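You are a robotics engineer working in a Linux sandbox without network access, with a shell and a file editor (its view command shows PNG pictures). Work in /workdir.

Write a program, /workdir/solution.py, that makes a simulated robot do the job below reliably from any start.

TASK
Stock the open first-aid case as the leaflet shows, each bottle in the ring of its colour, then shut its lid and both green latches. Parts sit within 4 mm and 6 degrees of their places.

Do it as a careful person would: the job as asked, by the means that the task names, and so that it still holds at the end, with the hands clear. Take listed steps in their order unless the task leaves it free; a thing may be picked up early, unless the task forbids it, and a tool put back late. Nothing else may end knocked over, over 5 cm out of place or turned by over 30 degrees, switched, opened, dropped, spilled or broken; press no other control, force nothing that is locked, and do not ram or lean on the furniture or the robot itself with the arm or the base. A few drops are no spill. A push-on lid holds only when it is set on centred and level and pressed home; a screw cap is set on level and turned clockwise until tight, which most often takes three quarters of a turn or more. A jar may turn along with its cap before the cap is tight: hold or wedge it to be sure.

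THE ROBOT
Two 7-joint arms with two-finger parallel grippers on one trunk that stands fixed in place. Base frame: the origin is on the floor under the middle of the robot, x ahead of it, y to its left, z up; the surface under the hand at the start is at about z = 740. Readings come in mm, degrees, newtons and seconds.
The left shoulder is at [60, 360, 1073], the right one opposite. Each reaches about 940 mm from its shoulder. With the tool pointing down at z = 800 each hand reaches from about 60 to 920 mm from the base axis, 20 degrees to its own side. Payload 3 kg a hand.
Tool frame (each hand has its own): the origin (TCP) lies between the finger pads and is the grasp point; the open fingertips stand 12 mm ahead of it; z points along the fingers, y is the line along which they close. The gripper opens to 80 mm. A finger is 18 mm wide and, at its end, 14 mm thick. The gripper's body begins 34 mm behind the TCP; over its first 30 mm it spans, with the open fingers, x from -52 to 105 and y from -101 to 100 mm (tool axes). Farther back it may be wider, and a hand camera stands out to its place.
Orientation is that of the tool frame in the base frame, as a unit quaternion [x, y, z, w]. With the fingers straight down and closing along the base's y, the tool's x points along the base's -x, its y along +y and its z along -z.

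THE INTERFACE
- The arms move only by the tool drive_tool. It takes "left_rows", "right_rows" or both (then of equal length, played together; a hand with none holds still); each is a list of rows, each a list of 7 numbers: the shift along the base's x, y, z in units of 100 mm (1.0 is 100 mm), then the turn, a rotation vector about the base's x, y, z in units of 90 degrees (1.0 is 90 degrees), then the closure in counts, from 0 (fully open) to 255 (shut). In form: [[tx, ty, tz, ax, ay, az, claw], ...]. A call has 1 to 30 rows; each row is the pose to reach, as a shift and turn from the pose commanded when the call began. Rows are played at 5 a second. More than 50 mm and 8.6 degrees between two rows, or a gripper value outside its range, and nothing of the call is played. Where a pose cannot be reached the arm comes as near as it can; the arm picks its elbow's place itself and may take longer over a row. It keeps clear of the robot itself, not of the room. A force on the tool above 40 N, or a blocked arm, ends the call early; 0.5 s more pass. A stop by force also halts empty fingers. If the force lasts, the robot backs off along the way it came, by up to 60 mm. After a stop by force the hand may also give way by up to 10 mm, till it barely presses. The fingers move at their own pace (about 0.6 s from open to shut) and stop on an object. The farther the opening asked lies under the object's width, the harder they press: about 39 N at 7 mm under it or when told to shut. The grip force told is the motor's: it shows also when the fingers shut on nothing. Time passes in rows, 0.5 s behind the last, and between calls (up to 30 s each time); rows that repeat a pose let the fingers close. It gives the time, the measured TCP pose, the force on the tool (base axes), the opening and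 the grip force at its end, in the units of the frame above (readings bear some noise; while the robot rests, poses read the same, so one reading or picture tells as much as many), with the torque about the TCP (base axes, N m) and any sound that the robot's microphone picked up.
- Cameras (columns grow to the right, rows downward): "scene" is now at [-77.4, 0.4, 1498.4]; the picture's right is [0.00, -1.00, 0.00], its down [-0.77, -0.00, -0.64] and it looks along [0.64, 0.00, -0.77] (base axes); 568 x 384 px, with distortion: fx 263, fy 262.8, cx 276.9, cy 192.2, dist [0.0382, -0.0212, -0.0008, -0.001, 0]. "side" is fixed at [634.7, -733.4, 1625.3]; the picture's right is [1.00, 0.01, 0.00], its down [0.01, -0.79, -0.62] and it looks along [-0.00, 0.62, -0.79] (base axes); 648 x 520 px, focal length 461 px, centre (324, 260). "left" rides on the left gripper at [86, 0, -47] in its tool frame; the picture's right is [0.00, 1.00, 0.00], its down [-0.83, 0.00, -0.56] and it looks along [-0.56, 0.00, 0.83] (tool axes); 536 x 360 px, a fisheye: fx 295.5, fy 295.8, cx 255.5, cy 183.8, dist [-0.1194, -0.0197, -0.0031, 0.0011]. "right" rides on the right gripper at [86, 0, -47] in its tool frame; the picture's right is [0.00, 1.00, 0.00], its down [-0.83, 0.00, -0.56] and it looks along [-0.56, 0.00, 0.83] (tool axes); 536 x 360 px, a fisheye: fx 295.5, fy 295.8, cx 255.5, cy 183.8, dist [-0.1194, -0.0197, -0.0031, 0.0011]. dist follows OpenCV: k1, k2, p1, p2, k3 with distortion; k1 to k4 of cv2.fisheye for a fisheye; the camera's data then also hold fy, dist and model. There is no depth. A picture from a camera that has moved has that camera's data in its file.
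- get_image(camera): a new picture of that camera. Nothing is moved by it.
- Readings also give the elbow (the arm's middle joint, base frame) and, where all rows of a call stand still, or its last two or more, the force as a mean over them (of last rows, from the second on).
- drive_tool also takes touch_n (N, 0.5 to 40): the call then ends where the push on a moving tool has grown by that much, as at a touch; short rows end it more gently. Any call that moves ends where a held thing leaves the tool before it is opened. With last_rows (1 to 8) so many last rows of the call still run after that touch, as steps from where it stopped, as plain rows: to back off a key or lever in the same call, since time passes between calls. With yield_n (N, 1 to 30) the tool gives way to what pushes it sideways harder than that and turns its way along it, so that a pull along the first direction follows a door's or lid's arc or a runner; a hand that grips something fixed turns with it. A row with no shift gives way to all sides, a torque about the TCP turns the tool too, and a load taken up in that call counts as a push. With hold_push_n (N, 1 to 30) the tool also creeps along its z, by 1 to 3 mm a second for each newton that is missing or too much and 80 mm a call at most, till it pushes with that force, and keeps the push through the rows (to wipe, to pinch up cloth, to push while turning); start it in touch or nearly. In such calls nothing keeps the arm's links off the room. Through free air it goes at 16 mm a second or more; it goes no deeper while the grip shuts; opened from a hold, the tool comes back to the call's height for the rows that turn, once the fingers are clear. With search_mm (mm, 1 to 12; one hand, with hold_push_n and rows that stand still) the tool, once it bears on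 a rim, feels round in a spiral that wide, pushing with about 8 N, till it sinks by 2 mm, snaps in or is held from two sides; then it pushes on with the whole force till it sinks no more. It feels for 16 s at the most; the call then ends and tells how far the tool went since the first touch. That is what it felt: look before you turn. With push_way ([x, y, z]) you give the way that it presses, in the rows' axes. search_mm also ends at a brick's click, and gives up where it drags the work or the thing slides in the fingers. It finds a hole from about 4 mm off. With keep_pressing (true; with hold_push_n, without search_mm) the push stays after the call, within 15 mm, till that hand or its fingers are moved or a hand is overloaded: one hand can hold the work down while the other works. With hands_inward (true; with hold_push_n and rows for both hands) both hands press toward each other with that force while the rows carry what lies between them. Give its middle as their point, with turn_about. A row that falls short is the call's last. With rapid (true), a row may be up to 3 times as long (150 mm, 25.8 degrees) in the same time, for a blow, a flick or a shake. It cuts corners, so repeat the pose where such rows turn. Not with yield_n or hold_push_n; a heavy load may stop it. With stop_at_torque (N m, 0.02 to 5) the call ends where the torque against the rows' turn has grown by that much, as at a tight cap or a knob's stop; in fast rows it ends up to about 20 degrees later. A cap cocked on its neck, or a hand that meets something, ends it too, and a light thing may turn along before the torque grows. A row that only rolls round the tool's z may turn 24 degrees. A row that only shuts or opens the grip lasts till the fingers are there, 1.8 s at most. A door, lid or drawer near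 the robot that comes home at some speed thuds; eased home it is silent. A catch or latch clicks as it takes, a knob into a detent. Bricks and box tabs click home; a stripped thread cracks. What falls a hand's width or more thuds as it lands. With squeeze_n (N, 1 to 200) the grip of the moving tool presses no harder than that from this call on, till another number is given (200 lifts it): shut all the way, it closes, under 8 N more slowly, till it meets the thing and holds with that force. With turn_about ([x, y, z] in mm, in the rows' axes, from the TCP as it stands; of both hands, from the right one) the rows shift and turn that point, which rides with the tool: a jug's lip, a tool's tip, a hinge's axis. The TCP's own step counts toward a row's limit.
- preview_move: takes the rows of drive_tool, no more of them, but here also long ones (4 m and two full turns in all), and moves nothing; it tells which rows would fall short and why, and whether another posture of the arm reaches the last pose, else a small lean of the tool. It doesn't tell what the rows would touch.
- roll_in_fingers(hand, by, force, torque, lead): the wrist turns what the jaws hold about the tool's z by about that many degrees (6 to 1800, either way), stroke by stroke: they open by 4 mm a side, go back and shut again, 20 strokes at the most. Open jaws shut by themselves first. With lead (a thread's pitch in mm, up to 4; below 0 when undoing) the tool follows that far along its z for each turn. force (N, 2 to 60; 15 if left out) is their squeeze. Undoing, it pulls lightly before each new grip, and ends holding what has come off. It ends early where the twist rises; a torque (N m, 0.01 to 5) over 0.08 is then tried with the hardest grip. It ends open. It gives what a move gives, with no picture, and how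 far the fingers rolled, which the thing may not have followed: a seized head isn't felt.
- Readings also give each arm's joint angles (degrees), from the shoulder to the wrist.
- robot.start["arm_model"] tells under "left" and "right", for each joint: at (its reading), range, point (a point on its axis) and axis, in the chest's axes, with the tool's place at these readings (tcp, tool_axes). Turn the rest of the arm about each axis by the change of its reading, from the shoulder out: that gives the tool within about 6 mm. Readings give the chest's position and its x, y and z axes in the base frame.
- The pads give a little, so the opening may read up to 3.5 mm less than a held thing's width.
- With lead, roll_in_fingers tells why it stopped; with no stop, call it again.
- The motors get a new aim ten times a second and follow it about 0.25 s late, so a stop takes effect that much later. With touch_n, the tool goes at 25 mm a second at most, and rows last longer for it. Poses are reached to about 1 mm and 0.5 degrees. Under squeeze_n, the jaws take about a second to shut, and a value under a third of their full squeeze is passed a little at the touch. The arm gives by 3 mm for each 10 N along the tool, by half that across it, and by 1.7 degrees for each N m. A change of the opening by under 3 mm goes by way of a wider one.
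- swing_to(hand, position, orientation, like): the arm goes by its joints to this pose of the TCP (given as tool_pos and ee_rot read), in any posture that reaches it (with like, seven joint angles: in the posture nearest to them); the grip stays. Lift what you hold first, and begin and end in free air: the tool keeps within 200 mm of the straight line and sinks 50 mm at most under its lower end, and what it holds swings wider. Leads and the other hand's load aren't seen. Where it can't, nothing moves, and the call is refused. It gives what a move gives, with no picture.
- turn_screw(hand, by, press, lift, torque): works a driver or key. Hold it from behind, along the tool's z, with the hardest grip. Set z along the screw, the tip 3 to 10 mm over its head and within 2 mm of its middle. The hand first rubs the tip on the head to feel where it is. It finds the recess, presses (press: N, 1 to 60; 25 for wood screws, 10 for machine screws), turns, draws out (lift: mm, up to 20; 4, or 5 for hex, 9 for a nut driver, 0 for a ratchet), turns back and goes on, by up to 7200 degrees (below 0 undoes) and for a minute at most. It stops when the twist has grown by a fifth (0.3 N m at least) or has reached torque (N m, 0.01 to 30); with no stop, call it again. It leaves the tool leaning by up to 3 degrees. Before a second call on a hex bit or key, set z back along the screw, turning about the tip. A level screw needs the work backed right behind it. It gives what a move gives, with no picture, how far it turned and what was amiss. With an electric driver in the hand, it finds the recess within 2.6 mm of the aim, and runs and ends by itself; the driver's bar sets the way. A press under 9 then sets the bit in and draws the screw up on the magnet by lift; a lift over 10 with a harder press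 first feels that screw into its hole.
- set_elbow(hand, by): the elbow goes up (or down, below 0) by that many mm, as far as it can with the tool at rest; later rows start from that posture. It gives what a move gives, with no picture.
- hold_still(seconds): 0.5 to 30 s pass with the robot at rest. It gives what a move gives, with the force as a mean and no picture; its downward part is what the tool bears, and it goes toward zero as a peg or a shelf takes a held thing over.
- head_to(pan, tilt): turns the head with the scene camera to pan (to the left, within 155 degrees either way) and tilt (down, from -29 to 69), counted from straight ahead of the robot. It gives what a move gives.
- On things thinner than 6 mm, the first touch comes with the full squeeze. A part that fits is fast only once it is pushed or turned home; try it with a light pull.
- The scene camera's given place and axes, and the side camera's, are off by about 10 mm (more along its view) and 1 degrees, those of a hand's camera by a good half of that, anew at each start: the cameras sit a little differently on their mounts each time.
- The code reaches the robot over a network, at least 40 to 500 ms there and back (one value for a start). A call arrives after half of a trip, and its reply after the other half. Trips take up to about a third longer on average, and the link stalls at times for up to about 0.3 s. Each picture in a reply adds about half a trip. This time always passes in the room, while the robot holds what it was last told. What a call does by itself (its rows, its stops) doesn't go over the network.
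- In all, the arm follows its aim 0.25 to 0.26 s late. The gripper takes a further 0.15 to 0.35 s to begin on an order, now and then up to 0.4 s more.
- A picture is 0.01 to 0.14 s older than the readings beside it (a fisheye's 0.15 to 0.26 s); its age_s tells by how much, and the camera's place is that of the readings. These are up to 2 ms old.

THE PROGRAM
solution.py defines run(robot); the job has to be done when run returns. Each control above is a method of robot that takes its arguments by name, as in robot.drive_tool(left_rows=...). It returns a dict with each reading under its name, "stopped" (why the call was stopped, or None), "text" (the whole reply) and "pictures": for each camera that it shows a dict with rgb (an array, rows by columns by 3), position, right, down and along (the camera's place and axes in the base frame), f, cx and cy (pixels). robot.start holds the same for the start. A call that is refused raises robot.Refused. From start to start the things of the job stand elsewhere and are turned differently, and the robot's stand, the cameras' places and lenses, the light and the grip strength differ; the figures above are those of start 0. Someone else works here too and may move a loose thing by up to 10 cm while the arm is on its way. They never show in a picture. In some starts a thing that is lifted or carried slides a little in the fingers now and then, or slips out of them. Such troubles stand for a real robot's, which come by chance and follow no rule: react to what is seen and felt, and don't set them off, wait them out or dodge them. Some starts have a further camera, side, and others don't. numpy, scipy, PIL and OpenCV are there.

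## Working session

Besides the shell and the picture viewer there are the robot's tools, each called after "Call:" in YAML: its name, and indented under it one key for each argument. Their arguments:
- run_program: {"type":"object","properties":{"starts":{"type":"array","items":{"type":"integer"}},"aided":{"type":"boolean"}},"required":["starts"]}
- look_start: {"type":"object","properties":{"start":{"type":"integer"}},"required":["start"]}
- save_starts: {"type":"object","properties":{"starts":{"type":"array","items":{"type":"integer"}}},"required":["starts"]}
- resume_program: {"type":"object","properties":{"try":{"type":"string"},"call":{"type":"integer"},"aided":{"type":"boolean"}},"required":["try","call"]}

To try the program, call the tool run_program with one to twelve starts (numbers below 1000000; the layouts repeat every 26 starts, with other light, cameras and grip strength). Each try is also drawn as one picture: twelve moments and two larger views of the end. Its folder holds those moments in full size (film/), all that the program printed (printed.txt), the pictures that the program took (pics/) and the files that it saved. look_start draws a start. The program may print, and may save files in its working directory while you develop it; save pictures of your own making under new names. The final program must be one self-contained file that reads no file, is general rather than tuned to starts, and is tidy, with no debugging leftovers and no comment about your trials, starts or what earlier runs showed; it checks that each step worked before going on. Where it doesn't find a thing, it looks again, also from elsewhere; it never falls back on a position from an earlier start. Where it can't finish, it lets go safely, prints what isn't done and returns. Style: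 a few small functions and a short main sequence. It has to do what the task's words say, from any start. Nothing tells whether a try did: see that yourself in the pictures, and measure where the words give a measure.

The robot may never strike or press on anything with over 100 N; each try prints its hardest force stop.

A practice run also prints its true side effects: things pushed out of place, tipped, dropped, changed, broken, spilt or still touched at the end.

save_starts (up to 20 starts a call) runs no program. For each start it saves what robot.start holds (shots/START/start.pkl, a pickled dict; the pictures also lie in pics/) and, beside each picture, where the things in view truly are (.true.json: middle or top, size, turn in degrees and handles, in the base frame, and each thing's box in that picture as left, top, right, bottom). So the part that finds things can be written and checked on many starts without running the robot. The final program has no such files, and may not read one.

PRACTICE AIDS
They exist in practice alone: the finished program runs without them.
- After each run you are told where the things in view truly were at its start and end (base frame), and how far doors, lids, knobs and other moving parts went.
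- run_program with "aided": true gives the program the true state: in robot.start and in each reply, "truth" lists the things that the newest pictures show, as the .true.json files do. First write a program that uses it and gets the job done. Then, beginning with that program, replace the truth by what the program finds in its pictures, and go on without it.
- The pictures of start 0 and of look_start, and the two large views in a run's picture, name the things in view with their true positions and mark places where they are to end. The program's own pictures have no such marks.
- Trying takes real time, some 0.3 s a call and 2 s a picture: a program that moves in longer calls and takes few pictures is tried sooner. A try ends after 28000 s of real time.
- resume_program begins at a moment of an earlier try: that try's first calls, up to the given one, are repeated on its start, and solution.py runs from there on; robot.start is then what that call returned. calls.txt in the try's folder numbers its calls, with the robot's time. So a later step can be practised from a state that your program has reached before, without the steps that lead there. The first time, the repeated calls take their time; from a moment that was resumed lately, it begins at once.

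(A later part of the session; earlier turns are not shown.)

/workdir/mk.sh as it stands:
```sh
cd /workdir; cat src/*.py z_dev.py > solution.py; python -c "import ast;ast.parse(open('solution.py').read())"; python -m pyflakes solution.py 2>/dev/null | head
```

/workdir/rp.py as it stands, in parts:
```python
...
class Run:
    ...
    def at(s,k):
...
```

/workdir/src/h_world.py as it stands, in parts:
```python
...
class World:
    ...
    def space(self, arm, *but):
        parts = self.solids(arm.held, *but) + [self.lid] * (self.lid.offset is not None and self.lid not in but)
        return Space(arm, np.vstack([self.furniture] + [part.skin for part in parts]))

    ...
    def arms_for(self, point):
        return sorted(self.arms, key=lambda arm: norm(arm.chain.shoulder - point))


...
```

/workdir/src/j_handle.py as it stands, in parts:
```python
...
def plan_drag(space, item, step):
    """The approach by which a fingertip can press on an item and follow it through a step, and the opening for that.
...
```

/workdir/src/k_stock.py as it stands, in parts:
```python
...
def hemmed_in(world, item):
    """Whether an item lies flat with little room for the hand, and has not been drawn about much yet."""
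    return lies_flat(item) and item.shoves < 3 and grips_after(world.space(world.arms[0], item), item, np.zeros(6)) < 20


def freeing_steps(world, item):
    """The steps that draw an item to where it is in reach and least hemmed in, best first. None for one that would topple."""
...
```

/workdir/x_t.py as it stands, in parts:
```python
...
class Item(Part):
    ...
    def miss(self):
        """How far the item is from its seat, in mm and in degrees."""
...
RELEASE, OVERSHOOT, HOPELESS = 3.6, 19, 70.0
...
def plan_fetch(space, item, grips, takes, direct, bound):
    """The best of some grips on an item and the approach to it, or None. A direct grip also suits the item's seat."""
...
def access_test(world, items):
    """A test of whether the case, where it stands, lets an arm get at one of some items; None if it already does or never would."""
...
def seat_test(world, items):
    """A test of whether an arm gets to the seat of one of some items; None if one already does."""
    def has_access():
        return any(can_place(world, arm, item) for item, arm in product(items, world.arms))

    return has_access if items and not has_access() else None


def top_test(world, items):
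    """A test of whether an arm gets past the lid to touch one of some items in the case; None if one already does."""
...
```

```bash
cd /workdir && cat src/h_world.py
```

```text
# ---------------------------------------------------------------- knowing where things are

HINGE, LATCH_PIVOT = shift(0, 90, 75), shift(0, -180.7, 17.8)
WALL_GAP = 16
TABLE_LOOKS = [(450, -360, 0, 85), (800, -360, 0, 68), (830, -70, 20, 57), (640, -400, -80, 75)]


class World:
    """Both arms, and all that has been seen on the table."""

    def __init__(self, robot):
        self.arms = left, right = Arm(robot, "left"), Arm(robot, "right")
        left.other, right.other = right, left
        self.case, self.rack = Part("case", CASE), Part("rack", RACK)
        self.lid = Part("lid", LID, base=self.case)
        self.latches = [Part("latch", LATCH, base=self.lid) for _ in SIDES]
        self.steps = leaflet_steps(self.case)
        self.items = sum(self.steps, [])
        self.tray = self.items[-1].host
        self.furniture = np.zeros((0, 3))
        self.worktop = WORKTOP
        self.lid_angle, self.latch_angles, self.pressed = np.inf, [np.inf, np.inf], [False, False]

    def set_lid(self, lid_angle, latch_angles):
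        self.lid_angle, self.latch_angles = float(lid_angle), list(latch_angles)
        self.lid.offset = HINGE @ turn(x=-lid_angle)
        for latch, side, latch_angle in zip(self.latches, SIDES, latch_angles):
            latch.offset = shift(80 * side) @ LATCH_PIVOT @ turn(x=-latch_angle)

    def open_latches(self):
        """The latches that have not been pressed home, or that the pictures show standing off."""
        return [index for index in (0, 1) if not self.pressed[index] or self.latch_angles[index] > 10]

    def solids(self, *but):
        """The parts that hide what is behind them."""
        parts = [self.case, self.rack, *self.latches, *[item for item in self.items if not item.lost]]
        return [part for part in parts if part.offset is not None and part not in but]

    def stand_in(self, part):
        """A copy of a part to fit to pictures, and the parts that may hide it. The rims of the case and of the
        tray in it are so close and alike that both count as one."""
        guess, whole = copy(part), part is self.case is self.tray.base and self.tray.miss()[0] < 4
        guess.shape = CASE_WITH_TRAY if whole else part.shape
        return guess, self.solids(part, *[self.tray][:int(whole)])

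    def kit(self):
        """The case and all that moves along with it."""
        return [self.case, self.lid, *self.latches, *[item for item in self.items if isinstance(item.base, Part)]]

    def kit_shape(self):
        """How the case and all that moves along with it look from above."""
        shape, inward, kit = copy(CASE), inv(self.case.pose), self.kit()
        skin = np.vstack([part.skin for part in kit])
        bare = ~np.any([part.hides(self.case.middle + UP * 600, skin) for part in kit if part is not self.lid], axis=0)
        shape.skin = moved(inward, skin)[bare]
        shape.normals = np.vstack([part.shape.normals @ (inward @ part.pose)[:3, :3].T for part in kit])[bare]
        shape.colours = np.concatenate([part.shape.colours for part in kit])[bare]
        return shape

    @contextmanager
    def supposing(self, pose, lid_angle=None):
        """For planning as if the case stood at another pose, or its lid at another angle."""
        actual, self.case.pose = (self.case.pose, self.lid_angle), pose
        self.set_lid(self.lid_angle if lid_angle is None else lid_angle, self.latch_angles)
        try:
            yield
        finally:
            self.case.pose = actual[0]
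            self.set_lid(actual[1], self.latch_angles)

    def space(self, arm, *but):
        parts = self.solids(arm.held, *but) + [self.lid] * (self.lid.offset is not None and self.lid not in but)
        return Space(arm, np.vstack([self.furniture] + [part.skin for part in parts]))

    def on_table(self, spots, margin=0):
        return ((spots[..., :2] > self.worktop[0] + margin) & (spots[..., :2] < self.worktop[1] - margin)).all(-1)

    def in_case(self, point, margin=0):
        return bool((abs(moved(inv(self.case.pose), point)[:2]) < np.add((138, 83), margin)).all())

    def in_heap(self, point):
        return bool((norm((self.furniture - point)[:, :2], axis=1) < 8).any())

    def carrier(self):
        """The arm that holds something, if one does."""
        return next((arm for arm in self.arms if arm.held), None)

    def arms_for(self, point):
        return sorted(self.arms, key=lambda arm: norm(arm.chain.shoulder - point))


def park(world, arm):
    if abs(arm.posture - arm.parked).max() > 10:
        travel(world.space(arm), arm.parked)


def looks_at(world, arm, sights):
    """Pictures from those of some sights that the arm can get to; each is a point, a yaw, a dip and a distance."""
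    views = []
    park(world, arm.other)
    if arm.claw and not arm.held:
        arm.jaws(80)
    leeway = list(product((0, 25, -25), (0, 70, 150), (0, 12, 24)))
    if len(world.furniture):
        leeway += product((0, 25, -25, 50, -50, 90, -90), (0, -80), (0, -12, -22))
    for target, yaw, dip, distance in sights:
        poses = [arm.looking(np.array(target), yaw + aside, dip - flatter, distance + back) for aside, back, flatter in leeway]
        try:
            go_to(world.space(arm), poses)
            views.append(arm.look())
        except Trouble:
            continue
    return views


def rating(part, views, others, freedom=FLAT, axes=np.eye(3)):
    """Fits a part to the pictures, and tells how well its edges and colours agree with them."""
    return refine(part, views, others, freedom, axes) * agreement(part, views, others)


def greenness(views, points):
    """How green the pictures are at each row of points."""
    total, count = 0, 1e-6
    for view in views:
        pixels = view.project(points)
        red, green, blue = np.moveaxis(sample(view.rgb, pixels) / view.arm.white + 0.04, -1, 0)
        seen = sample(view.open, pixels)
        total, count = total + (np.clip(np.log(green / np.maximum(red, blue)), 0, 0.3) * seen).sum(-1), count + seen.sum(-1)
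    return total / count / 0.3


def find_lid(world, views):
    """Reads the angles of the lid and its latches off their green, and tells how much of it there was."""
    lids, flaps = np.arange(0, 125.0), np.arange(0, 125.0, 3)
    flap = np.array(list(product((-18, 0, 18), [0], spread(-38, -2, 6))))
    flap = np.array([[moved(shift(80 * side) @ LATCH_PIVOT @ turn(x=-by), flap) for by in flaps] for side in SIDES])
    poses = [world.case.pose @ HINGE @ turn(x=-by) for by in lids]
    rims = greenness(views, np.array([moved(pose, LID_RIM.rims[::3, :3]) for pose in poses]))
    latches = greenness(views, np.array([moved(pose, flap) for pose in poses]))
    scores = 2 * rims + latches.max(2).mean(1)
    world.set_lid(lids[scores.argmax()], [np.median(flaps[(row >= row.max() * 0.97) & (abs(flaps - flaps[row.argmax()]) < 25)])
                                          if row.max() > 0.25 else min(last, 65)
                                          for row, last in zip(latches[scores.argmax()], world.latch_angles)])
    return scores.max()


def find_case(world, views):
    """Finds the case anywhere on the table. Its lid tells its back from its front."""
    case, found = world.case, []
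    for case.pose in ColourMap(views, WORKTOP).guesses(CASE, np.eye(4), np.arange(0, 180, 4), lambda spots: world.on_table(spots, 100), 12):
        share = refine(case, views, [], FLAT * 2.5)
        for case.pose in [case.pose @ twin for twin in TWO_WAYS]:
            found.append((share * find_lid(world, views), case.pose))
    score, case.pose = max(found, key=lambda guess: guess[0])
    find_lid(world, views)
    return score


def case_sights(world, arm):
    return [(world.case.middle, yaw * arm.mirror, dip, 400) for yaw, dip in ((-70, 80), (10, 62), (100, 70))]


def meet_the_case(world):
    """Finds the case, and calibrates the hands' cameras on it. Gives the pictures taken."""
    views = []
    for arm in world.arms:
        arm.move(shift(z=max(TABLE + 440 - arm.pose[2, 3], 0)) @ arm.pose)
    for x, yaw, enough in ((540, 55, 0.3), (600, 0, 0.25), (450, 100, 0.15)):
        for arm in world.arms:
            views += looks_at(world, arm, [((x, 30, TABLE), yaw * arm.mirror, 64, 590)])
            own = [view for view in views if view.arm is arm]
            arm.white = usual_colour(own, table_grid([(300, -500), (900, 500)], cell=15), []) * WHITE_OVER_WOOD
            find_pads(own)
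        if find_case(world, views) > enough:
            break
    else:
        raise Trouble("the case is nowhere to be seen")
    for arm in world.arms[::-1]:
        views += looks_at(world, arm, case_sights(world, arm) + table_sights(arm))
        own = [view for view in views if view.arm is arm]
        floor = moved(world.case.pose, table_grid([(-110, -55), (110, 55)], 4 - TABLE, 8))
        arm.white = usual_colour(own, floor, [world.case, world.lid])
        find_pads(own)
    refine(world.case, views, [], FLAT * 1.5)
    if calibrate(views, [world.case], (8, 6, 5, 4, 3, 3, 2, 2, 1.5, 1.5)) < 0.35:
        raise Trouble("the cameras could not be calibrated")
    find_lid(world, views)
    world.case.lost = False
    return views


def table_sights(arm, aside=0):
    return [((x, y * arm.mirror, TABLE), (yaw + aside) * arm.mirror, dip, 420 / np.sin(np.radians(dip)))
            for x, y, yaw, dip in TABLE_LOOKS]


def tried(world, views, shape, pose, freedom, axes):
    """The rating of a shape near a guessed pose, and the pose that fits best there."""
    part, others = Part("guess", shape, pose), [world.case, *world.latches]
    return rating(part, nearest_views(views, part.middle, others + [world.lid]), others, freedom, axes), part.pose


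def candidates(world, colours, shape, lies, is_round):
    """The ratings and poses of the places where a shape may lie, best first."""
    found = []
    for lie in lies:
        yaws = np.zeros(1) if is_round and abs(lie[2, 2]) > 0.5 else np.arange(0, 360, 6)
        freedom = FLAT * np.r_[0.8 + abs(lie[:2, :3]) @ shape.size / 70, 1, 1, 1, 1.2 if len(yaws) > 1 else 0.001]
        found += [tried(world, colours.views, shape, pose, freedom, (pose @ inv(lie))[:3, :3])
                  for pose in colours.guesses(shape, lie, yaws, world.on_table, 6)]
    return sorted(found, key=lambda guess: -guess[0])


def is_taken(world, item, pose):
    """Whether something other than its hosts is known to be where an item would be. One not yet seen may be part of a heap."""
    points = moved(pose, item.shape.skin[::7])
    return (item.offset is not None and world.in_heap(points.mean(0))) or any(
        (part.shape.distance(moved(inv(part.pose), points)) < (-1 if part in (item.host, world.case) else 3)).mean() > 0.3
        for part in world.solids(item))


def find_items(world, colours, items, upright, enough):
    """Seeks lost items in a colour map, large ones first. One that is seen for the first time is no longer taken for furniture."""
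    for item in sorted(items, key=lambda item: -norm(item.shape.size)):
        for score, pose in candidates(world, colours, item.shape, item.lies[:1 if upright else None], item.round):
            if score > enough and not is_taken(world, item, pose) and not world.in_case(pose[:3, 3]):
                if item.offset is None:
                    gaps = cKDTree(moved(pose, item.shape.skin)[:, :2]).query(world.furniture[:, :2])[0]
                    world.furniture = world.furniture[gaps > 20]
                item.base, item.pose, item.lost = None, pose, False
                break


def glimpses(world, item, views):
    """The places on the table where the pictures show an item's colours and nothing known explains them, likeliest first."""
    found = []
    for centre in table_grid(world.worktop + [[120], [-60]], 25, 270).reshape(-1, 3):
        hunt = Hunt(nearest_views(views, centre, [world.case, world.lid], 3), item.shape, world.solids(item))
        found += [(hunt.gain(pose), moved(pose, item.shape.middle))
                  for pose in hunt.guesses(shift(*centre), (90, 90, 10, 120, 120, 120), np.eye(3), 1)]
    return [place for _, place in sorted(found, key=lambda guess: -guess[0]) if world.on_table(place) and not world.in_heap(place)]


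def levelled(world, item, pose):
    """The pose next to another in which an item lies level, and whether that rests it on the table or the case's floor."""
    ups = [*np.eye(3), *-np.eye(3)] + [unit(pose[2, :3] * [1, 1, 0])] * item.round
    up = pose[:3, :3] @ max(ups, key=lambda up: up @ pose[2, :3])
    part = Part("guess", item.shape, pose)
    part.nudge(np.r_[0, 0, 0, unit(np.cross(up, UP)) * angle(up, UP)])
    gap = part.skin[:, 2].min() - TABLE - 4 * world.in_case(part.middle)
    return (shift(z=-gap) @ part.pose, True) if gap < 8 else (part.pose, False)


def trade_seats(world, item):
    """Gives an item the nearest of the free seats of its like."""
    alike = [other for step in world.steps if item in step for other in step if other.shape is item.shape and not other.seated]
    other = min(alike, key=lambda other: norm((other.host.pose @ other.seat)[:3, 3] - item.middle), default=item)
    item.seat, item.berths, other.seat, other.berths = other.seat, other.berths, item.seat, item.berths


def locate(world, item, views, centre):
    """Seeks a lost item near a point: where it was, at its seat, on the table, and wherever else it may have fallen.
    What only one picture shows counts less."""
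    def fit(pose, freedom, bonus):
        part = Part("guess", item.shape, pose)
        score = track(part, views, others, freedom) * agreement(part, views, others) ** 0.5
        witnesses = sum(len(view.edges(part, others)[0]) > 0.2 * len(part.shape.rims) for view in views)
        return score * bonus * (1 if witnesses > 1 else 0.6) * (not is_taken(world, item, part.pose)), part.pose

    others, colours = world.solids(item), ColourMap(views, centre[:2] + [[-200], [200]], [world.case])
    fits = [fit(pose, FLAT, 1.25) for _, pose in candidates(world, colours, item.shape, item.lies, item.round)[:3]
            if not world.in_case(pose[:3, 3])]
    if item.offset is not None and item.host.offset is not None:
        fits += [fit(item.pose, FLAT / 3, 1.25), fit(item.host.pose @ item.seat, FLAT / 3, 1.25 * world.in_case(centre, 60))]
    if all(score < 0.7 for score, _ in fits):
        for pose in Hunt(views, item.shape, others).guesses(shift(*centre + UP * 25), (80, 80, 35, 120, 120, 120), np.eye(3), 8):
            fits.append(fit(fit(pose, LOOSE * 1.5, 1)[1], LOOSE, 1))
            pose, grounded = levelled(world, item, fits[-1][1])
            fits.append(fit(pose, FLAT + [0, 0, 4 * (not grounded), 0, 0, 0], 1.12))
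    score, pose = max(fits, key=lambda fit: fit[0])
    if score > (0.4 if item.shape.size.max() > 40 else 0.32) - 0.04 * min(item.searches, 2):
        item.base, item.lost = None, False
        item.pose = max((pose @ twin for twin in item.twins), key=lambda pose: pose[2, 2].round(3))
        if world.in_case(item.middle):
            trade_seats(world, item)
            item.put_on(item.host if item.miss()[0] < 40 else world.case)
        item.check_seat()
    log("seek", item, views, item.lost, score, moved(pose, item.shape.middle) - centre, item.tilt, item.seated)


def find_rack(world, colours, enough):
    """Finds the rack with its dividers, taking care not to mistake one of them for the other."""
    _, pose = candidates(world, colours, FULL_RACK, ONE_WAY, False)[0]
    score, pose = max((tried(world, colours.views, FULL_RACK, pose @ shift(x, y) @ twin, FLAT * [3, 1, 1, 1, 1, 1], pose[:3, :3])
                       for x, y, twin in product((0, 25, -25), (0, 50, -50), TWO_WAYS)), key=lambda guess: guess[0])
    if score > enough:
        world.rack.pose = pose
        for divider, side in zip(world.items, SIDES):
            divider.pose, divider.lost = pose @ shift(0, 25 * side, 6), False


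def blobs(mask, width):
    """A mask without what is narrower than a width."""
    return cv2.morphologyEx(mask.astype(np.uint8), cv2.MORPH_OPEN, np.ones((int(width / CELL) | 1,) * 2))


def map_worktop(world, colours):
    wood = table_grid(WORKTOP)[blobs(colours.layer("wood", 0) > 0.25, 40) > 0, :2]
    world.worktop = np.array([wood.min(0), wood.max(0)])


def map_furniture(world, colours):
    """Takes the table's far and left ends for walls, and all else on it that is neither wood nor known for heaps."""
    spots, (far, left) = table_grid(WORKTOP), world.worktop[1] + WALL_GAP
    heights = spread(TABLE, TABLE + 800, 16)
    walls = [*product([far], spread(WORKTOP[0, 1], left, 16), heights[:30]),
             *[(x, left - 12 * (z > TABLE + 420), z) for x, z in product(spread(-250, far, 16), heights)]]
    known = cKDTree(np.vstack([part.skin for part in world.solids() + [world.lid]])[:, :2])
    unknown = known.query(spots[..., :2], distance_upper_bound=16)[0] > 15
    strange = 1 - blobs(1 - blobs((colours.layer("wood", 0) < 0.1) & unknown & (spots[..., 0] > 320), 24), 50)
    tops = np.clip((distance_transform_edt(strange, (CELL, CELL * 5)) - CELL) * 1.75, 46, 280)
    heaps = (spots + tops[..., None] * UP)[::2, ::2][strange[::2, ::2] > 0]
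    heaps = heaps[(heaps[:, :2] < world.worktop[1] - 8).all(1)]
    world.furniture = np.vstack([walls, heaps, heaps - UP * 15, heaps - UP * 30])


def take_stock(world, views):
    """Finds everything on the table."""
    colours = ColourMap(views, WORKTOP, [world.case, world.lid])
    map_worktop(world, colours)
    find_rack(world, colours, 0.2)
    find_items(world, colours, world.items[2:], True, 0.12)
    map_furniture(world, colours)
```

```bash
cd /workdir && cat src/g_plan.py src/i_way.py; cat rp.py
```

```text
# ---------------------------------------------------------------- planning moves

def tightness(room):
    return 12 / (np.maximum(room, 0) + 1)


def best_postures(space, pose):
    """The cost and posture of the easiest few clear ways to hold the tool at a pose; none close before the other arm."""
    postures = space.arm.chain.postures(pose)
    costs = space.arm.awkwardness(postures) + abs(postures - space.arm.posture).max(1) / 200
    easiest = np.argsort(costs)[:40]
    if not len(easiest) or pose[1, 3] * space.arm.mirror > pose[0, 3] - 100:
        return []
    rooms = space.link_room(postures[easiest])
    costs = costs[easiest] + tightness(rooms / 2)
    return [(costs[index], postures[easiest[index]]) for index in np.argsort(costs) if rooms[index] > 0][:5:2]


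def lifts(space, posture):
    """Clear paths up from a posture, to several heights, with their lengths."""
    chain = space.arm.chain
    pose = chain.tool(posture)
    inward = unit((chain.shoulder - pose[:3, 3]) * [1, 1, 0])
    enough = min(space.room(posture[None], -99) - 1, 2)
    found = [(0, posture[None])]
    for height in (50, 110, 180, 260, 350):
        for back in (0, 50, 120) * bool(pose[2, 3] + height < TABLE + 560):
            path = chain.follow(posture, shift(*(UP * height + inward * back)) @ pose)
            if path is not None and space.room(path[::-2], enough) >= enough:
                found.append((height + back, path))
                break
    return found


def crossings(ups, downs, chance):
    """Ways to try from any of some paths up to any of some paths down, each with the room it should have:
    straight across at first, then by a detour."""
    ways = [(up, down) for (_, up), (_, down) in sorted(product(ups, downs), key=lambda way: way[0][0] + way[1][0])]
    for enough, (up, down) in product((AMPLE, 12, 5), ways):
        yield enough, up, [up[-1], down[-1]], down
    for enough in np.linspace(15, 1, 200):
        up, down = ways[chance.integers(len(ways))]
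        detour = up[-1] + (down[-1] - up[-1]) * chance.uniform(0, 1, 7) + chance.normal(0, 10, 7)
        yield enough, up, [up[-1], detour, down[-1]], down


def through(stops, weights):
    """Postures on the way through some others, after the first; the larger the weights of the joints, the more."""
    return np.vstack([np.linspace(start, end, int(norm((end - start) * weights)) + 2)[1:] for start, end in zip(stops, stops[1:])])


def clear_ways(space, posture):
    """Clear ways to a posture, lowest first: a path up, postures to swing through, and a path down."""
    arm = space.arm
    for enough, up, stops, down in crossings(lifts(space, arm.posture), lifts(space, posture), arm.chance):
        path = np.vstack([stops[0], through(stops, np.array([6, 5, 5, 5, 3, 3, 1.5]) / 10)])
        if arm.chain.slack(stops[1]) > 1 and space.room(path, enough) >= enough:
            yield up, through(stops, np.array([2, 2, 2, 2, 2, 2, 1]) / 170), down


def edge_out(space):
    """Moves the arm to the roomiest and easiest of many postures nearby that it gets to without losing room."""
    arm = space.arm
    postures = arm.posture + arm.chance.normal(0, 8, (400, 7))
    least = min(space.room(arm.posture[None], -99) - 0.5, 8)
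    costs = arm.awkwardness(postures) - np.array([space.room(posture[None], least) for posture in postures])
    for posture in postures[np.argsort(costs)[:80]]:
        if arm.chain.slack(posture) > 2 and space.room(np.linspace(arm.posture, posture, 16), least) >= least:
            return arm.swing(posture, insist=False)
    return None


def travel(space, posture):
    """Takes the arm to a posture by the lowest clear way, or by others where the robot balks at it."""
    arm, space = space.arm, space.beside(space.arm.other.posture)
    for skipped in (0, 1, 3, 8, 0):
        ways = list(islice(clear_ways(space, posture), skipped + 1))
        if not ways:
            break
        up, stops, down = ways[-1]
        with suppress(Balked):
            arm.move(*[arm.chain.tool(top) for top in up[1:][-1:]])
            for stop in stops:
                arm.swing(stop, insist=skipped == 8)
            return arm.move(*[arm.chain.tool(end) for end in down[:-1][:1]])
    arm.shunned.append(posture)
    edge_out(space)
    raise Trouble("there is no clear way for the arm")


def go_to(space, poses):
    """Takes the tool to the first of some poses that it can get to."""
    space = space.beside(space.arm.other.posture)
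    for pose in poses:
        if pose is space.arm.pose:
            return None
        for _, posture in best_postures(space, pose)[:1]:
            if space.room(posture[None], 15) >= 15:
                return travel(space, posture)
    raise Trouble("the arm cannot get there")


class Approach:
    """A way into a tool pose: the shifts from the pose to pass and the postures on the way, outermost first."""

    def __init__(self, cost, shifts=(), postures=(), twin=None):
        self.cost, self.shifts, self.postures, self.twin = cost, shifts, postures, twin

    def __bool__(self):
        return len(self.shifts) > 0


def way_out(space, loaded, pose, posture, shifts):
    """The room and the postures on a way out of a pose. The load counts after the first leg."""
    room, postures = AMPLE, [posture]
    for step in [shifts[0] * 0.8 + shifts[-1] * 0.2] + [shifts[-1] + UP * height for height in range(0, 280, 45)]:
        room = min(room, loaded.hand_room(shift(*step) @ pose)) if room > 0 else room
    for index, step in enumerate(shifts):
        path = space.arm.chain.follow(postures[-1], shift(*step) @ pose) if room > 0 else None
        if path is None:
            return -1, None
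        room = min(room, (loaded if index else space).room(path[1:]))
        postures += list(path[1:])
    return room, np.array(postures)


def best_approach(space, loaded, options, exits, bound):
    """The cheapest approach to any of some options, each a cost, a tool pose and the twin it is for."""
    best = Approach(bound)
    starts = [(cost + effort, pose, twin, posture) for cost, pose, twin in options
              for effort, posture in best_postures(space, pose)]
    for cost, pose, twin, posture in sorted(starts, key=lambda start: start[0])[:18]:
        for detour, shifts in exits(pose):
            if cost + detour + 1.5 < best.cost and next(space.patience, None):
                room, postures = way_out(space, loaded, pose, posture, shifts)
                if room > 0 and cost + detour + tightness(room) < best.cost:
                    best = Approach(cost + detour + tightness(room), shifts[::-1], postures[::-1], twin)
    return best


def within_reach(arm, pose, roll=8):
    """Whether the arm reaches a pose that points down, with the jaws no more than roll degrees off the level."""
    return pose[2, 2] < -0.4 and abs(pose[2, 1]) < np.sin(np.radians(roll)) and len(arm.chain.postures(pose)) > 0


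RELEASE, OVERSHOOT, HOPELESS = 3.6, 19, 70.0
MAKESHIFTS = [(0, False, 0), (5, True, 0), (9, True, 3)]


def pick_opening(width, snug=False):
    return min(width + (6 if snug else 16 if width < 40 or 50 < width < 54 else 10), 80)


def load_points(item, grip):
    """Points on an item in the frame of the tool that grips it."""
    return moved(inv(grip.pose), item.shape.skin[::3])


def plan_pick(space, item, grip, takes, bound):
    """The approach to a grip on an item, taken in any of some ways. It is first lifted out of what it stands in."""
    def exits(pose):
        aside = [turn(z=yaw)[:3, 0] * far + UP * 22 for far in (70, 130) for yaw in range(0, 360, 45)]
        ways = [(0, UP * 47), (1, pose[:3, 2] * -70), *[(3, step) for step in aside if item.base is None]]
        return [(cost, [first, first + step]) for cost, step in ways]

    first = UP * (28 if item.base is None else max(TABLE + 100 - item.skin[:, 2].min(), 28))
    empty, loaded = space.with_hand(pick_opening(grip.width, grip.snug)), space.with_hand(grip.width, load_points(item, grip))
    takes = [(cost, item.pose @ twin @ grip.pose, twin) for cost, twin in takes]
    rooms = [(empty.hand_room(take[1]), *take) for take in takes if within_reach(space.arm, take[1], 55)]
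    options = [(cost + tightness(room), pose, twin) for room, cost, pose, twin in rooms if room > 0.5]
    return best_approach(empty, loaded, options, exits, bound)


def release_height(space, item, width, pose):
    """How far above a tool pose the fingers first have room to let go, and the cost of that; None if too high.
    They overshoot as they open, so room for that is preferred."""
    for more, penalty in (OVERSHOOT, 0), (RELEASE, 6):
        empty = space.with_hand(width + more)
        if empty.hand_room(shift(z=item.drop) @ pose) > 0.4:
            for height in range(0, item.drop + 1, 2):
                room = empty.hand_room(shift(z=height) @ pose)
                if room > 0.4:
                    return height + max(3 - room, 0) * (height > 0), penalty + height / 4 + tightness(room) / 3
    return None


def plan_place(space, item, grip, frame, berths, bound=HOPELESS):
    """The approach for letting an item go over any of some berths in a frame."""
    def exits(pose):
        return [(0, [UP * max(TABLE + 125 - moved(pose, loaded.load)[:, 2].min(), 60)])]

    loaded, options = space.with_hand(grip.width, load_points(item, grip)), []
    for berth in berths:
        pose = frame @ berth @ grip.pose
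        release = within_reach(space.arm, pose) and release_height(space, item, grip.width, pose)
        if release:
            options.append((release[1], shift(z=release[0]) @ pose, berth))
    return best_approach(space.with_hand(grip.width + RELEASE), loaded, options, exits, bound)


def plan_fetch(space, item, grips, takes, direct, bound):
    """The best of some grips on an item and the approach to it, or None. A direct grip also suits the item's seat."""
    best = None
    for grip in grips:
        if grip.cost + 7 > bound:
            break
        if space.with_hand(pick_opening(grip.width, grip.snug)).clears(moved(inv(grip.pose), item.shape.skin)):
            pick, cost = plan_pick(space, item, grip, takes, bound - grip.cost - 3), grip.cost
            if pick and direct:
                place = plan_place(space, item, grip, item.host.pose, item.berths, bound - cost - pick.cost)
                cost, pick = cost + place.cost, place and pick
            if pick:
                pick.cost += cost
                best, bound = (grip, pick), pick.cost - 1
    return best


def cross_holds(item):
    """Ways to close the jaws across a piece of an item: a point in it, a direction, the width there,
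    and how far the fingertips may reach past the point."""
    (x, y, _), (length, breadth, height) = item.shape.middle, item.shape.size
    if item.round and height < 60:
        yield from [(item.shape.middle, UP * end, height, -6) for end in SIDES]
    whole = [block("", x, y, (0, height), length / 2, breadth / 2)[1]] * (not item.round)
    for x, y, low, high, half_x, half_y, corner, _ in np.unique([*item.shape.pieces, *whole], axis=0):
        halves, is_disc = np.array([half_x, half_y, (high - low) / 2]), corner == half_x
        for across in [twin[:3, 0] for twin in ROUND] if is_disc else [*np.eye(3), *-np.eye(3)]:
            width, free = 2 * (corner if is_disc else abs(across) @ halves), UP if is_disc else 1 - abs(across)
            if width < 72 and high - low > 3:
                for point in product(*[spread(-span, span, 16) for span in np.maximum(halves - 8, 0) * free]):
                    yield np.add(point, (x, y, (low + high) / 2)), across, width, min(halves[free > 0].min() / 2, 6)


def rough_grips(space, item, extra, snug, shallower):
    """Grips on any piece of an item that the hand has room for, however it lies. At an extra cost,
    the fingers may be snug round it or go less deep."""
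    down = -item.pose[2, :3]
    for point, across, width, depth in cross_holds(item):
        if abs(across @ down) < (0.55 if item.round else 0.8):
            aside, hand = unit(np.cross(across, down)), space.with_hand(pick_opening(width, snug))
            near = space.near(moved(item.pose, point), width / 2 + 30)
            for pitch in range(-60, 61, 15):
                pose = posed(np.c_[aside, across, np.cross(aside, across)], point) @ turn(y=pitch) @ shift(z=depth - shallower - 12)
                if (box_distance(hand.fingers, moved(inv(item.pose @ pose), near)) > 0.5 and hand.hand_room(item.pose @ pose) > 0.5
                        and space.with_hand(width + 4.5).clears(moved(inv(pose), item.shape.skin))):
                    cost = (pitch / 25) ** 2 + abs(across @ down) * 10 + norm(point - item.shape.middle) / 12
                    yield Grip(cost + extra + space.arm.chance.uniform(0, 1.5), pose, width, snug)


def askew_grips(space, item):
    """Grips from any direction on whatever of an item comes between the pads, unless that is a wedge, and how to take them."""
    grips, skin, chance = [], item.skin, space.arm.chance
    for point in chance.choice(skin[skin[:, 2] > item.middle[2] - 5], 8000):
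        pose = shift(*point) @ downward(chance.uniform(0, 360), chance.normal(0, 22)) @ turn(x=chance.normal(0, 12)) @ shift(z=-7)
        x, y, z = moved(inv(pose), skin).T
        core, whole = [y[np.maximum(abs(x) - 9, z - 12) < margin] for margin in (-2.5, 1.5)]
        width, pose = np.ptp(whole), pose @ shift(y=(whole.min() + whole.max()) / 2)
        hand, taper = space.with_hand(pick_opening(width, True)), width - np.ptp(core)
        if 2.5 < width < 72 and taper < 2.5 and hand.clears(moved(inv(pose), skin), 1.5) and hand.hand_room(pose) > 0.5:
            cost = taper * 2 + norm(pose[:3, 3] - item.middle) / 6 + (angle(pose[:3, 2], -UP) / 25) ** 2
            grips.append(Grip(cost, inv(item.pose) @ pose, width, True, True))
    return sorted(grips, key=lambda grip: grip.cost), [(0, np.eye(4))]


def stances(item, grip):
    """The poses in which an item can be stood on the table by a grip; none if the hand would have to point up or aside."""
    lie = min((item.lies[0] @ twin for twin in item.twins), key=lambda lie: abs((lie @ grip.pose)[2, 1]) + (lie @ grip.pose)[2, 2])
    tool = lie @ grip.pose
    fits = tool[2, 2] < -0.45 and abs(tool[2, 1]) < 0.135 and lowest(np.r_[HAND_BOXES, [CAMERA_BOX], FINGER_BOXES], tool) > 3
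    return [twin @ lie for twin in ROUND] if fits and not grip.askew else []


def proper_grips(space, item):
    return [grip for grip in item.grips if stances(item, grip)], item.takes


def any_grips(space, item):
    """All grips on an item as it lies, and how to take them. Those by which it can be stood up are cheapest,
    then those from which the other hand can take it over."""
    def surcharge(grip):
        return 0 if stances(item, grip) else 10 if any(second_grips(space, item, grip)) else 28

    grips = []
    for makeshift in MAKESHIFTS:
        if sum(grip.cost < 28 for grip in grips) < 40:
            grips += [grip._replace(cost=grip.cost + surcharge(grip) + 8 * (item.round and abs(grip.pose[2, 1])))
                      for grip in rough_grips(space, item, *makeshift)]
    return sorted(grips, key=lambda grip: grip.cost), [(0, np.eye(4))]


def direct_grips(space, item):
    return item.grips, item.takes


def second_grips(space, item, grip):
    """The proper grips that the other hand has room for while an item is held by a grip, cheapest first."""
    first, second = moved(grip.pose, hand_shape(pick_opening(grip.width)).skin), space.with_hand(pick_opening(item.grips[0].width))
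    for (cost, pose, width, *_), twin in product(item.grips, item.twins[::1 + 2 * item.round]):
        pose = twin @ pose
        if (angle(pose[:3, 2], grip.pose[:3, 2]) > 65 and second.clears(moved(inv(pose), first), 8)
                and second.clears(moved(inv(pose), item.shape.skin))):
            yield Grip(cost, pose, width)


def plan_stroke(spaces, options):
    """The cheapest way to pass a row of tool poses, each in its own space, from 75 mm over the first on.
    Each option is a cost, the poses and the twin it is for."""
    best, arm = Approach(HOPELESS), spaces[0].arm
    for cost, poses, twin in options:
        if cost + 4 < best.cost and all(space.hand_room(pose) > 1 for space, pose in zip(spaces, poses)):
            for _, posture in best_postures(spaces[0], shift(z=75) @ poses[0]):
                postures, room = [posture], spaces[0].link_room(posture[None])[0]
                for space, pose in zip(spaces, poses):
                    path = arm.chain.follow(postures[-1], pose) if room > 1 else None
                    room = -1 if path is None else min(room, space.room(path[-1:]))
                    postures += [] if path is None else [path[-1]]
                total = cost + arm.awkwardness(np.array(postures)).max() + tightness(room)
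                if room > 1 and total < best.cost:
                    best = Approach(total, [UP * 75, UP * 20], postures, twin)
    return best


# ---------------------------------------------------------------- making way

WALL_GRIPS = pitched([(0, shift(-38, -81.85, 81) @ twin @ downward()) for twin in TWO_WAYS], 3)[:10]
WALL_OPENING = 12


def slide_path(start, end):
    step = step_to(start, end)
    return [nudged(start, step * share) for share in spread(0, 1, 1 / (norm(step * [1, 1, 0, 0, 0, 4]) / 15 + 1))]


def case_stands(world, fixed):
    """The poses that the case can be slid to, nearest first, each with the loose items that are in the way.
    Those with none come first."""
    start, kit = world.case.pose, world.kit()
    own = cKDTree(moved(inv(start), np.vstack([world.case.skin, world.lid.skin])))
    loose = [item for item in world.solids(*kit, *fixed) if isinstance(item, Item)]
    groups = [np.vstack([world.furniture] + [part.skin[::5] for part in world.solids(*kit, *loose)])] + [item.skin[::5] for item in loose]
    points, firsts = np.vstack(groups), np.cumsum([0] + [len(group) for group in groups[:-1]])

    def gaps(pose):
        return np.minimum.reduceat(own.query(moved(inv(pose), points), distance_upper_bound=25)[0], firsts)

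    least, crowded = np.minimum(gaps(start) - 1, 15), []
    steps = [np.array([x, y, 0, 0, 0, yaw]) for x, y, yaw in product(range(-320, 161, 40), range(-200, 201, 40), range(-60, 61, 20))]
    for step in sorted(steps, key=lambda step: norm(step * [1, 1, 0, 0, 0, 4]))[1:]:
        pose = nudged(start, step)
        handy = all(420 < norm((pose[:3, 3] - arm.chain.shoulder)[:2]) < 770 for arm in world.arms)
        if handy and world.on_table(moved(pose, CASE.rims[:, :3]), 20).all() and gaps(pose)[0] > 15:
            hit = np.any([gaps(between) < least for between in slide_path(start, pose)], axis=0)
            if not hit.any():
                yield pose, []
            elif not hit[0]:
                crowded.append((pose, [item for item, is_hit in zip(loose, hit[1:]) if is_hit]))
    yield from sorted(crowded, key=lambda stand: sum(norm(item.shape.size) for item in stand[1]))


def plan_slide(world, arm, goal):
    """The approach to the case's front wall by which an arm can slide it to a pose."""
    path = slide_path(world.case.pose, goal)[:-1:3] + [goal]
    spaces = []
    for pose in path + [goal]:
        with world.supposing(pose):
            spaces.append(world.space(arm).with_hand(WALL_OPENING))
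    grips = [(cost, shift(z=2 * world.tray.seated) @ grip) for cost, grip, *_ in WALL_GRIPS]
    return plan_stroke(spaces, [(cost, [pose @ grip for pose in path + [shift(z=90) @ goal]], grip) for cost, grip in grips])


def access_test(world, items):
    """A test of whether the case, where it stands, lets an arm get at one of some items; None if it already does or never would."""
    def has_access():
        spaces = {arm: Space(arm, np.vstack([part.skin[::2] for part in kit])) for arm in world.arms}
        return any(spaces[arm].with_hand(opening).room(pick.postures[::-3], 12) >= 12 for arm, opening, pick in picks)

    kit, picks = world.kit(), []
    for item, arm in product([item for item in items if item not in kit], world.arms):
        space = world.space(arm, item, *kit)
        grips, takes = (any_grips if item.tilt > 10 else direct_grips)(space, item)
        plans = ((arm, pick_opening(grip.width, grip.snug), plan_pick(space, item, grip, takes, 30 + grips[0].cost - grip.cost))
                 for grip in grips)
        picks += islice((plan for plan in plans if plan[2]), 6)
    return has_access if picks and not has_access() else None


def can_place(world, arm, item):
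    space = world.space(arm, item)
    return any(plan_place(space, item, grip, item.host.pose, item.berths) for grip in item.grips)


def seat_test(world, items):
    """A test of whether an arm gets to the seat of one of some items; None if one already does."""
    def has_access():
        return any(can_place(world, arm, item) for item, arm in product(items, world.arms))

    return has_access if items and not has_access() else None


def top_test(world, items):
    """A test of whether an arm gets past the lid to touch one of some items in the case; None if one already does."""
    def has_access():
        points = np.vstack([part.skin[::2] for part in world.kit()])
        spaces = [Space(arm, points).with_hand(0) for arm in world.arms]
        poses = [shift(*item.middle[:2], item.skin[:, 2].max() + 17) @ twin @ downward() for item, twin in product(items, ROUND)]
        return any(space.link_room(posture[None])[0] > 12 for space, pose in product(spaces, poses)
                   if space.hand_room(pose) > 4 for _, posture in best_postures(space, pose))

    items = [item for item in items if item.base]
    return has_access if items and not has_access() else None


def plan_way(world, suits, fixed):
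    """Seeks a stand for the case that suits, without disturbing some fixed items. Gives the items that are
    in the way, the stand, and the arm and approach for sliding it there; or None."""
    deadline = time.process_time() + 100
    for pose, in_the_way in case_stands(world, fixed):
        with world.supposing(pose):
            suitable = suits()
        for arm in world.arms_for(world.case.middle) * suitable:
            approach = plan_slide(world, arm, pose)
            if approach:
                return in_the_way, pose, arm, approach
        if time.process_time() > deadline:
            break
    return None


from dev import *
class Run:
    def __init__(s,name):
        s.dir=sorted(glob.glob(f'/workdir/runs/*{name}'))[-1];s.d=pickle.load(open(s.dir+'/rec.pkl','rb'));s.rec=s.d['rec']
        s.w=World(types.SimpleNamespace(start=s.d['start']));s.w.furniture=s.d['furniture'];s.w.worktop=s.d['worktop']
        s.parts=[s.w.case,s.w.rack,s.w.lid,*s.w.latches,*s.w.items];s.arms={a.side:a for a in s.w.arms}
    def view(s,m):
        a=s.arms[m['side']];o=a.other;keep=a.pose,a.width,o.pose,o.width;a.pose,a.width=m['pose'],m['width'];o.pose,o.width=m.get('other',(o.pose,o.width));v=View(m['pic'],a);a.pose,a.width,o.pose,o.width=keep;return v
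    def at(s,k):
        r=s.rec[k];w=s.w
        for a,(q,T,wd,m,wh) in zip(w.arms,r['arms']): a.posture,a.pose,a.aim,a.width,a.mount,a.white,a.held=q,T,T,wd,m,wh,None
        for p,T,l in zip(s.parts,r['poses'],r['lost']): p.base,p.offset,p.lost=None,T,l
        for p,b in zip(s.parts,r['bases']):
            if b is not None:
                p.put_on(s.arms[b] if isinstance(b,str) else s.parts[b])
                if isinstance(b,str): s.arms[b].held=p
        w.lid_angle,w.latch_angles=r['lid']
        for it in w.items: it.check_seat()
        return w,s.parts[r['idx']],[s.view(m) for m in r['views']]
    def moves(s,tol=2.5):
        last={}
        for r in s.rec:
            for t in r['truth'] or []:
                if 'roll' in t['name'] or 'gauze' in t['name']: continue
                n=t['name'];c=np.array(t['centre'])
                if n in last and norm(c-last[n])>tol and n.split()[-2] not in r['line'] or n in last and 'case' in n and norm(c-last[n])>tol: print('  ',r['line'][:32],'|',n,c-last[n])
                last[n]=c
    def foreign(s,run,nums,width=80):
        "views from the pictures of another run of the same start"
        import json
        out=[]
        for n in nums:
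            f=glob.glob(f'/workdir/runs/{run}/pics/{n}_*.png')[0];side=f.split('_')[-1][:-4];j=json.load(open(f[:-4]+'.json'));j['rgb']=cv2.imread(f)[...,::-1]
            T=posed(np.transpose([j['right'],j['down'],j['along']]),j['position'])@inv(CAMERA)
            a=s.arms[side];out.append(s.view(dict(pic=j,side=side,pose=T,width=width,other=(a.other.chain.tool(a.other.parked),80))))
        return out
```

```bash
cd /workdir && sed -n '/^class Item/,$p' src/b_parts.py; for s in 41 44 33; do echo == $s; grep -E "TROUBLE|drop|seek|plan| way|drag|meet|missed" runs/040_start$s/log.txt | cut -c1-130 | awk '/drop/{f=1} f' | head -24; done
```

```text
class Item(Part):
    """A thing to stock. It belongs at a seat in its host, and looks the same when turned by any of its twins.
    Where the fingers have no room at the seat, it may be let go up to drop mm higher and leeway mm along
    the host's x. It may be picked up tipped by play degrees."""

    def __init__(self, name, shape, host, seat, twins, width, holds, lies=ONE_WAY, drop=0, leeway=0.0, play=0.0):
        super().__init__(name, shape)
        self.host, self.seat, self.twins, self.width, self.lies = host, seat, twins, width, lies
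        self.drop, self.round, self.grips = drop, len(twins) >= len(ROUND), pitched(holds, width)
        self.seated, self.doubted, self.askew, self.tries, self.shoves = False, False, False, 0, 0
        self.berths = [shift(aside) @ seat @ twin for aside in {0.0, leeway} for twin in twins]
        self.takes = [(abs(tip), twin @ turn(x=tip)) for tip in {0.0, play, -play} for twin in twins]

    @property
    def grip(self):
        """The grip by which it is held."""
        return Grip(0, inv(self.offset), self.width, askew=self.askew)

    @property
    def tilt(self):
        """By how much it leans from the way that it is to lie."""
        return min(angle((self.pose @ twin @ inv(self.lies[0]))[:3, 2], UP) for twin in self.twins)

    def miss(self):
        """How far the item is from its seat, in mm and in degrees."""
        seat = self.host.pose @ self.seat
        if self.round:
            tilt = min(angle((seat @ twin)[:3, 2], self.pose[:3, 2]) for twin in self.twins)
        else:
            tilt = min(norm(step_to(seat @ twin, self.pose)[3:]) for twin in self.twins)
        return np.array([norm(moved(seat, self.shape.middle) - self.middle), tilt])

    def check_seat(self):
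        self.seated = not self.lost and self.base is self.host and (self.miss() < (3.0, 4.5)).all()


def either_end(height, ways=ROUND):
    return ways + [shift(z=height) @ turn(x=180) @ twin for twin in ways]


def on_side(radius, height):
    return shift(z=radius) @ turn(x=90) @ shift(z=-height / 2)


def leaflet_steps(case):
    """The things to stock, step by step as the leaflet shows them."""
    def divider(name, x, height):
        holds = [(abs(along) / 12, shift(along, 0, height - 2) @ downward()) for along in (0, 25, -25, 50, -50, 68, -68)]
        return Item(name, Shape(block("green", 0, 0, (0, height), 79, 1.5)), case, shift(x, 0, 4) @ turn(z=90),
                    either_end(height, TWO_WAYS), 3, holds, ONE_WAY + [on_side(1.5, height)], drop=22, play=3.5)

    def pack(name, shape, x):
        holds = [(abs(along) / 8, shift(0, along, shape.size[2] + 1) @ downward(90)) for along in (0, 20, -20, 45, -45)]
        return Item(name, shape, case, shift(x, 0, 4), TWO_WAYS, 52, holds, drop=56)

    def holder(name, shape, seat, x, height):
        return Item(name, shape, case, seat, ONE_WAY, 14, [(0, shift(x, 0, height) @ twin @ downward()) for twin in ROUND])

    def bottle(name, colour, radius, height):
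        return Item(name + " bottle", bottle_shape(colour, radius, height), carrier, shift(*RINGS[colour][:2], 4), ROUND,
                    26, [(0, shift(z=height - 8) @ downward())], ONE_WAY + [on_side(radius, height)])

    def gauze(x):
        holds = [(abs(along) / 8, turn(x=-90) @ shift(0, along, 5) @ downward(90)) for along in (0, 20, -20, 40, -40)]
        return Item("gauze bandage", GAUZE, tray, shift(x, 0, 4) @ on_side(14, 0), either_end(0), 28, holds,
                    [on_side(14, 0)], drop=28, leeway=2.0)

    def roll(name, shape, y, z, grip_height, drop):
        width, _, height = shape.size
        return Item(name + " roll", shape, tray, shift(53, y, z), either_end(height), width,
                    [(0, shift(z=grip_height) @ downward())], ONE_WAY + [on_side(width / 2, height)], drop=drop)

    carrier = holder("bottle carrier", CARRIER, shift(86.2, 0, 4), 0, 74)
    tray = holder("tray", TRAY, shift(TRAY_X, 0, TRAY_Z), 14, 52)
    tapes = ("blue", roll_shape("blue"), 50), ("pink", roll_shape("pink"), -50)
    return [[divider("low divider", -52, 42), divider("tall divider", 34, 68)],
            [pack("syrup carton", CARTON, -95), pack("wipes pack", WIPES, -9)], [carrier],
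            [bottle("iodine", "brown", 16.5, 88), bottle("saline", "blue", 16.5, 96),
             bottle("lotion", "yellow", 21.5, 98), bottle("spirit", "white", 21.5, 116)],
            [tray], [gauze(-16), gauze(-56)], [roll(*tape, 4, 20, 26) for tape in tapes],
            [roll(*tape, 28.6, 20, 6) for tape in tapes] + [roll("beige", BANDAGE, 0, 4, 42, 4)]]


== 41
150s #9 drop low divider [733.0 33.5 145.9] [-67.3 16.0 145.7]
154s #10 TROUBLE case dropped low divider
182s #12 seek low divider True 0.21 [-21.0 -134.1 -23.5] 0.33 False err[-4.0 -7.6 88.3]
228s #14 plan tall divider left direct 5.05 [0.0 0.0 66.0]
261s #19 drop tall divider [634.5 43.6 208.7] [31.6 14.3 208.6]
265s #20 TROUBLE case dropped tall divider
284s #22 seek low divider False 0.69 [26.8 -298.5 -18.4] 90.00 False err[1.7 -11.8 -8.4]
317s #24 seek tall divider False 0.71 [20.9 16.1 -19.5] 90.00 False err[0.2 -0.1 -0.5]
371s #26 drag tall divider [-6.9 -9.8 0.0 0.0 0.0 0.0] None
420s #30 drag tall divider [-10.9 -5.1 0.0 0.0 0.0 0.0] None
470s #34 drag tall divider [-12.0 1.0 0.0 0.0 0.0 0.0] None
520s #38 drag tall divider [5.1 -10.9 0.0 0.0 0.0 0.0] None
== 44
143s #5 drop tall divider [753.1 145.0 264.8] [105.9 74.4 264.5]
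147s #6 TROUBLE case dropped tall divider
177s #8 seek tall divider False 0.64 [-76.6 6.7 10.3] 12.43 False err[0.1 -0.1 -2.7]
232s #10 drag tall divider [-18.8 -46.3 0.0 0.0 0.0 0.0] None
268s #13 seek tall divider False 0.74 [3.5 11.4 -19.5] 90.00 False err[0.0 0.1 -0.5]
268s #14 plan low divider left direct 23.48 [-50.0 0.0 40.0]
460s #31 seek case 0.56 [0.4 -0.5 -0.2 -0.0 0.1 0.0] err[0.5 0.2 0.0]
492s #33 seek tall divider False 0.83 [-0.4 1.0 -19.7] 89.99 False err[0.2 0.2 -0.7]
492s #34 TROUBLE case the tall divider cannot be found or got at
== 33
323s #43 drop syrup carton [505.6 50.2 194.9] [-91.7 -4.7 194.8]
328s #44 TROUBLE case dropped syrup carton
350s #46 seek syrup carton False 0.90 [-2.4 2.1 -0.9] 0.00 False err[-0.1 -0.3 0.1]
381s #48 drag syrup carton [3.9 -4.3 0.0 -0.0 0.0 -0.0] None
385s #51 plan wipes pack left direct 20.03 [0.0 0.0 29.9]
452s #64 plan bottle carrier right direct 15.54 [0.0 0.0 74.0]
493s #68 drop bottle carrier [437.7 115.8 173.7] [-25.3 -72.3 173.5]
497s #69 TROUBLE case dropped bottle carrier
525s #71 seek bottle carrier False 0.56 [25.1 -16.1 83.6] 15.87 False err[0.0 -0.0 -0.4]
525s #72 plan bottle carrier left direct 8.77 [0.0 0.0 74.0]
612s #85 plan iodine bottle right direct 5.85 [0.0 0.0 80.0]
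678s #102 plan saline bottle right direct 8.39 [0.0 0.0 88.0]
712s #106 drop saline bottle [282.8 18.1 433.4] [132.0 22.8 433.3]
717s #107 TROUBLE case dropped saline bottle
745s #109 seek saline bottle True 0.19 [16.6 -3.9 31.1] 0.16 False err[-36.9 -61.0 389.3]
839s #112 seek saline bottle False 0.70 [55.7 9.1 19.5] 90.00 False err[0.4 0.6 0.5]
892s #114 drag saline bottle [-5.8 -10.5 -0.0 0.0 0.0 15.0] None
923s #118 seek saline bottle False 0.70 [3.5 8.4 19.0] 90.00 False err[-0.3 0.4 -1.0]
976s #120 drag saline bottle [-5.8 -10.5 -0.0 0.0 0.0 15.0] None
1007s #124 seek saline bottle False 0.58 [7.4 10.3 19.6] 85.93 False err[0.2 0.8 -0.4]
1053s #126 drag saline bottle [-12.0 -21.9 -0.0 0.0 0.0 15.0] None
1085s #130 seek saline bottle False 0.60 [12.6 22.1 19.3] 86.30 False err[0.2 0.6 -0.7]
1130s #132 drag saline bottle [-12.0 -21.9 -0.0 0.0 0.0 15.0] None
1133s #135 TROUBLE case the bottle carrier is not where it was
```

```bash
cd /workdir && sh mk.sh; cat dev.py | head -20; cat > prof1.py <<'E'
from rp import *
import sys,time,cProfile,pstats
import dev
r=Run(sys.argv[1]);w,p,v=r.at(int(sys.argv[2]))
items=[p]
def T(name,f):
    t=time.process_time();o=f();print(name,round(time.process_time()-t,1),o if not isinstance(o,(list,tuple)) else len(o),flush=True);return o
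def pf(choice):
    for bound, rank, item in product((18, 45) if choice in (direct_grips, proper_grips) else (HOPELESS,), (0, 1), items):
        arm = w.arms_for(item.middle)[rank];space = w.space(arm, item)
        if plan_fetch(space, item, *choice(space, item), choice is direct_grips, bound): return True
    return False
print(p.name,p.tilt,p.miss())
T('direct',lambda:pf(direct_grips));T('seat_test',lambda:seat_test(w,items));T('proper',lambda:pf(proper_grips));T('any',lambda:pf(any_grips))
T('hemmed',lambda:hemmed_in(w,p));st=T('freeing',lambda:freeing_steps(w,p))
for s in st[:3]: T('drag',lambda:bool(plan_drag(w.space(w.arms[0],p),p,s)[0]))
T('access',lambda:access_test(w,items));T('top',lambda:top_test(w,items));T('askew',lambda:pf(askew_grips))
E
(python prof1.py 040_start41 24 > /tmp/p1.txt 2>&1 &) ; timeout 300 python prof1.py 040_start33 112; cat /tmp/p1.txt
```

```text
import os;os.environ["OMP_NUM_THREADS"]=os.environ["OPENBLAS_NUM_THREADS"]="1"
import sys,time,types
from util import *
np.set_printoptions(suppress=True,precision=2,linewidth=200)
for f in sorted(glob.glob('/workdir/src/*.py')): exec(compile(open(f).read(),f,'exec'))
class FakeArm:
    def __init__(s,side): s.side=side;s.mount=CAMERA.copy();s.width=80;s.wood=None;s.other=types.SimpleNamespace(pose=shift(0,0,5000),width=80)
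def views_of(S,arms=None):
    P=pickle.load(open(f'/workdir/data/{S}.pkl','rb'));arms=arms or {h:FakeArm(h) for h in('left','right')};V=[]
    for c in P:
        if c['side'] in arms:
            A=arms[c['side']];A.pose=c['tool'];A.other.pose=shift(0,0,5000);v=View(c,A);v.tag=c['tag'];V.append(v)
    return V,arms
def tpose(t):
    T=shift(*t['centre'][:2],t['foot_top_z'][0])@turn(z=t['yaw'])
    if 'case' in t['name']: T=T@shift(y=-2.5)
    if 'gauze' in t['name']: T=shift(*t['centre'])@turn(z=t['yaw'])@turn(x=90)
    return T
def draw(v,parts,k=2,others=None,crop=False,gain=1.3):
    im=np.clip(up(v.rgb,k)*gain,0,255).astype(np.uint8);U=[]
saline bottle 90.0000323793697 [69.27 89.99]
direct 0.6 False
seat_test 0.2 None
proper 0.5 False
any 1.5 False
hemmed 0.0 False
freeing 2.1 1
drag 1.7 True
access 0.0 None
top 0.0 None
askew 5.1 False
tall divider 89.99994884178686 [ 39.91 106.76]
direct 0.2 False
seat_test 0.1 None
proper 0.2 False
any 0.8 False
hemmed 0.1 True
freeing 1.4 8
drag 4.4 False
drag 3.9 False
```

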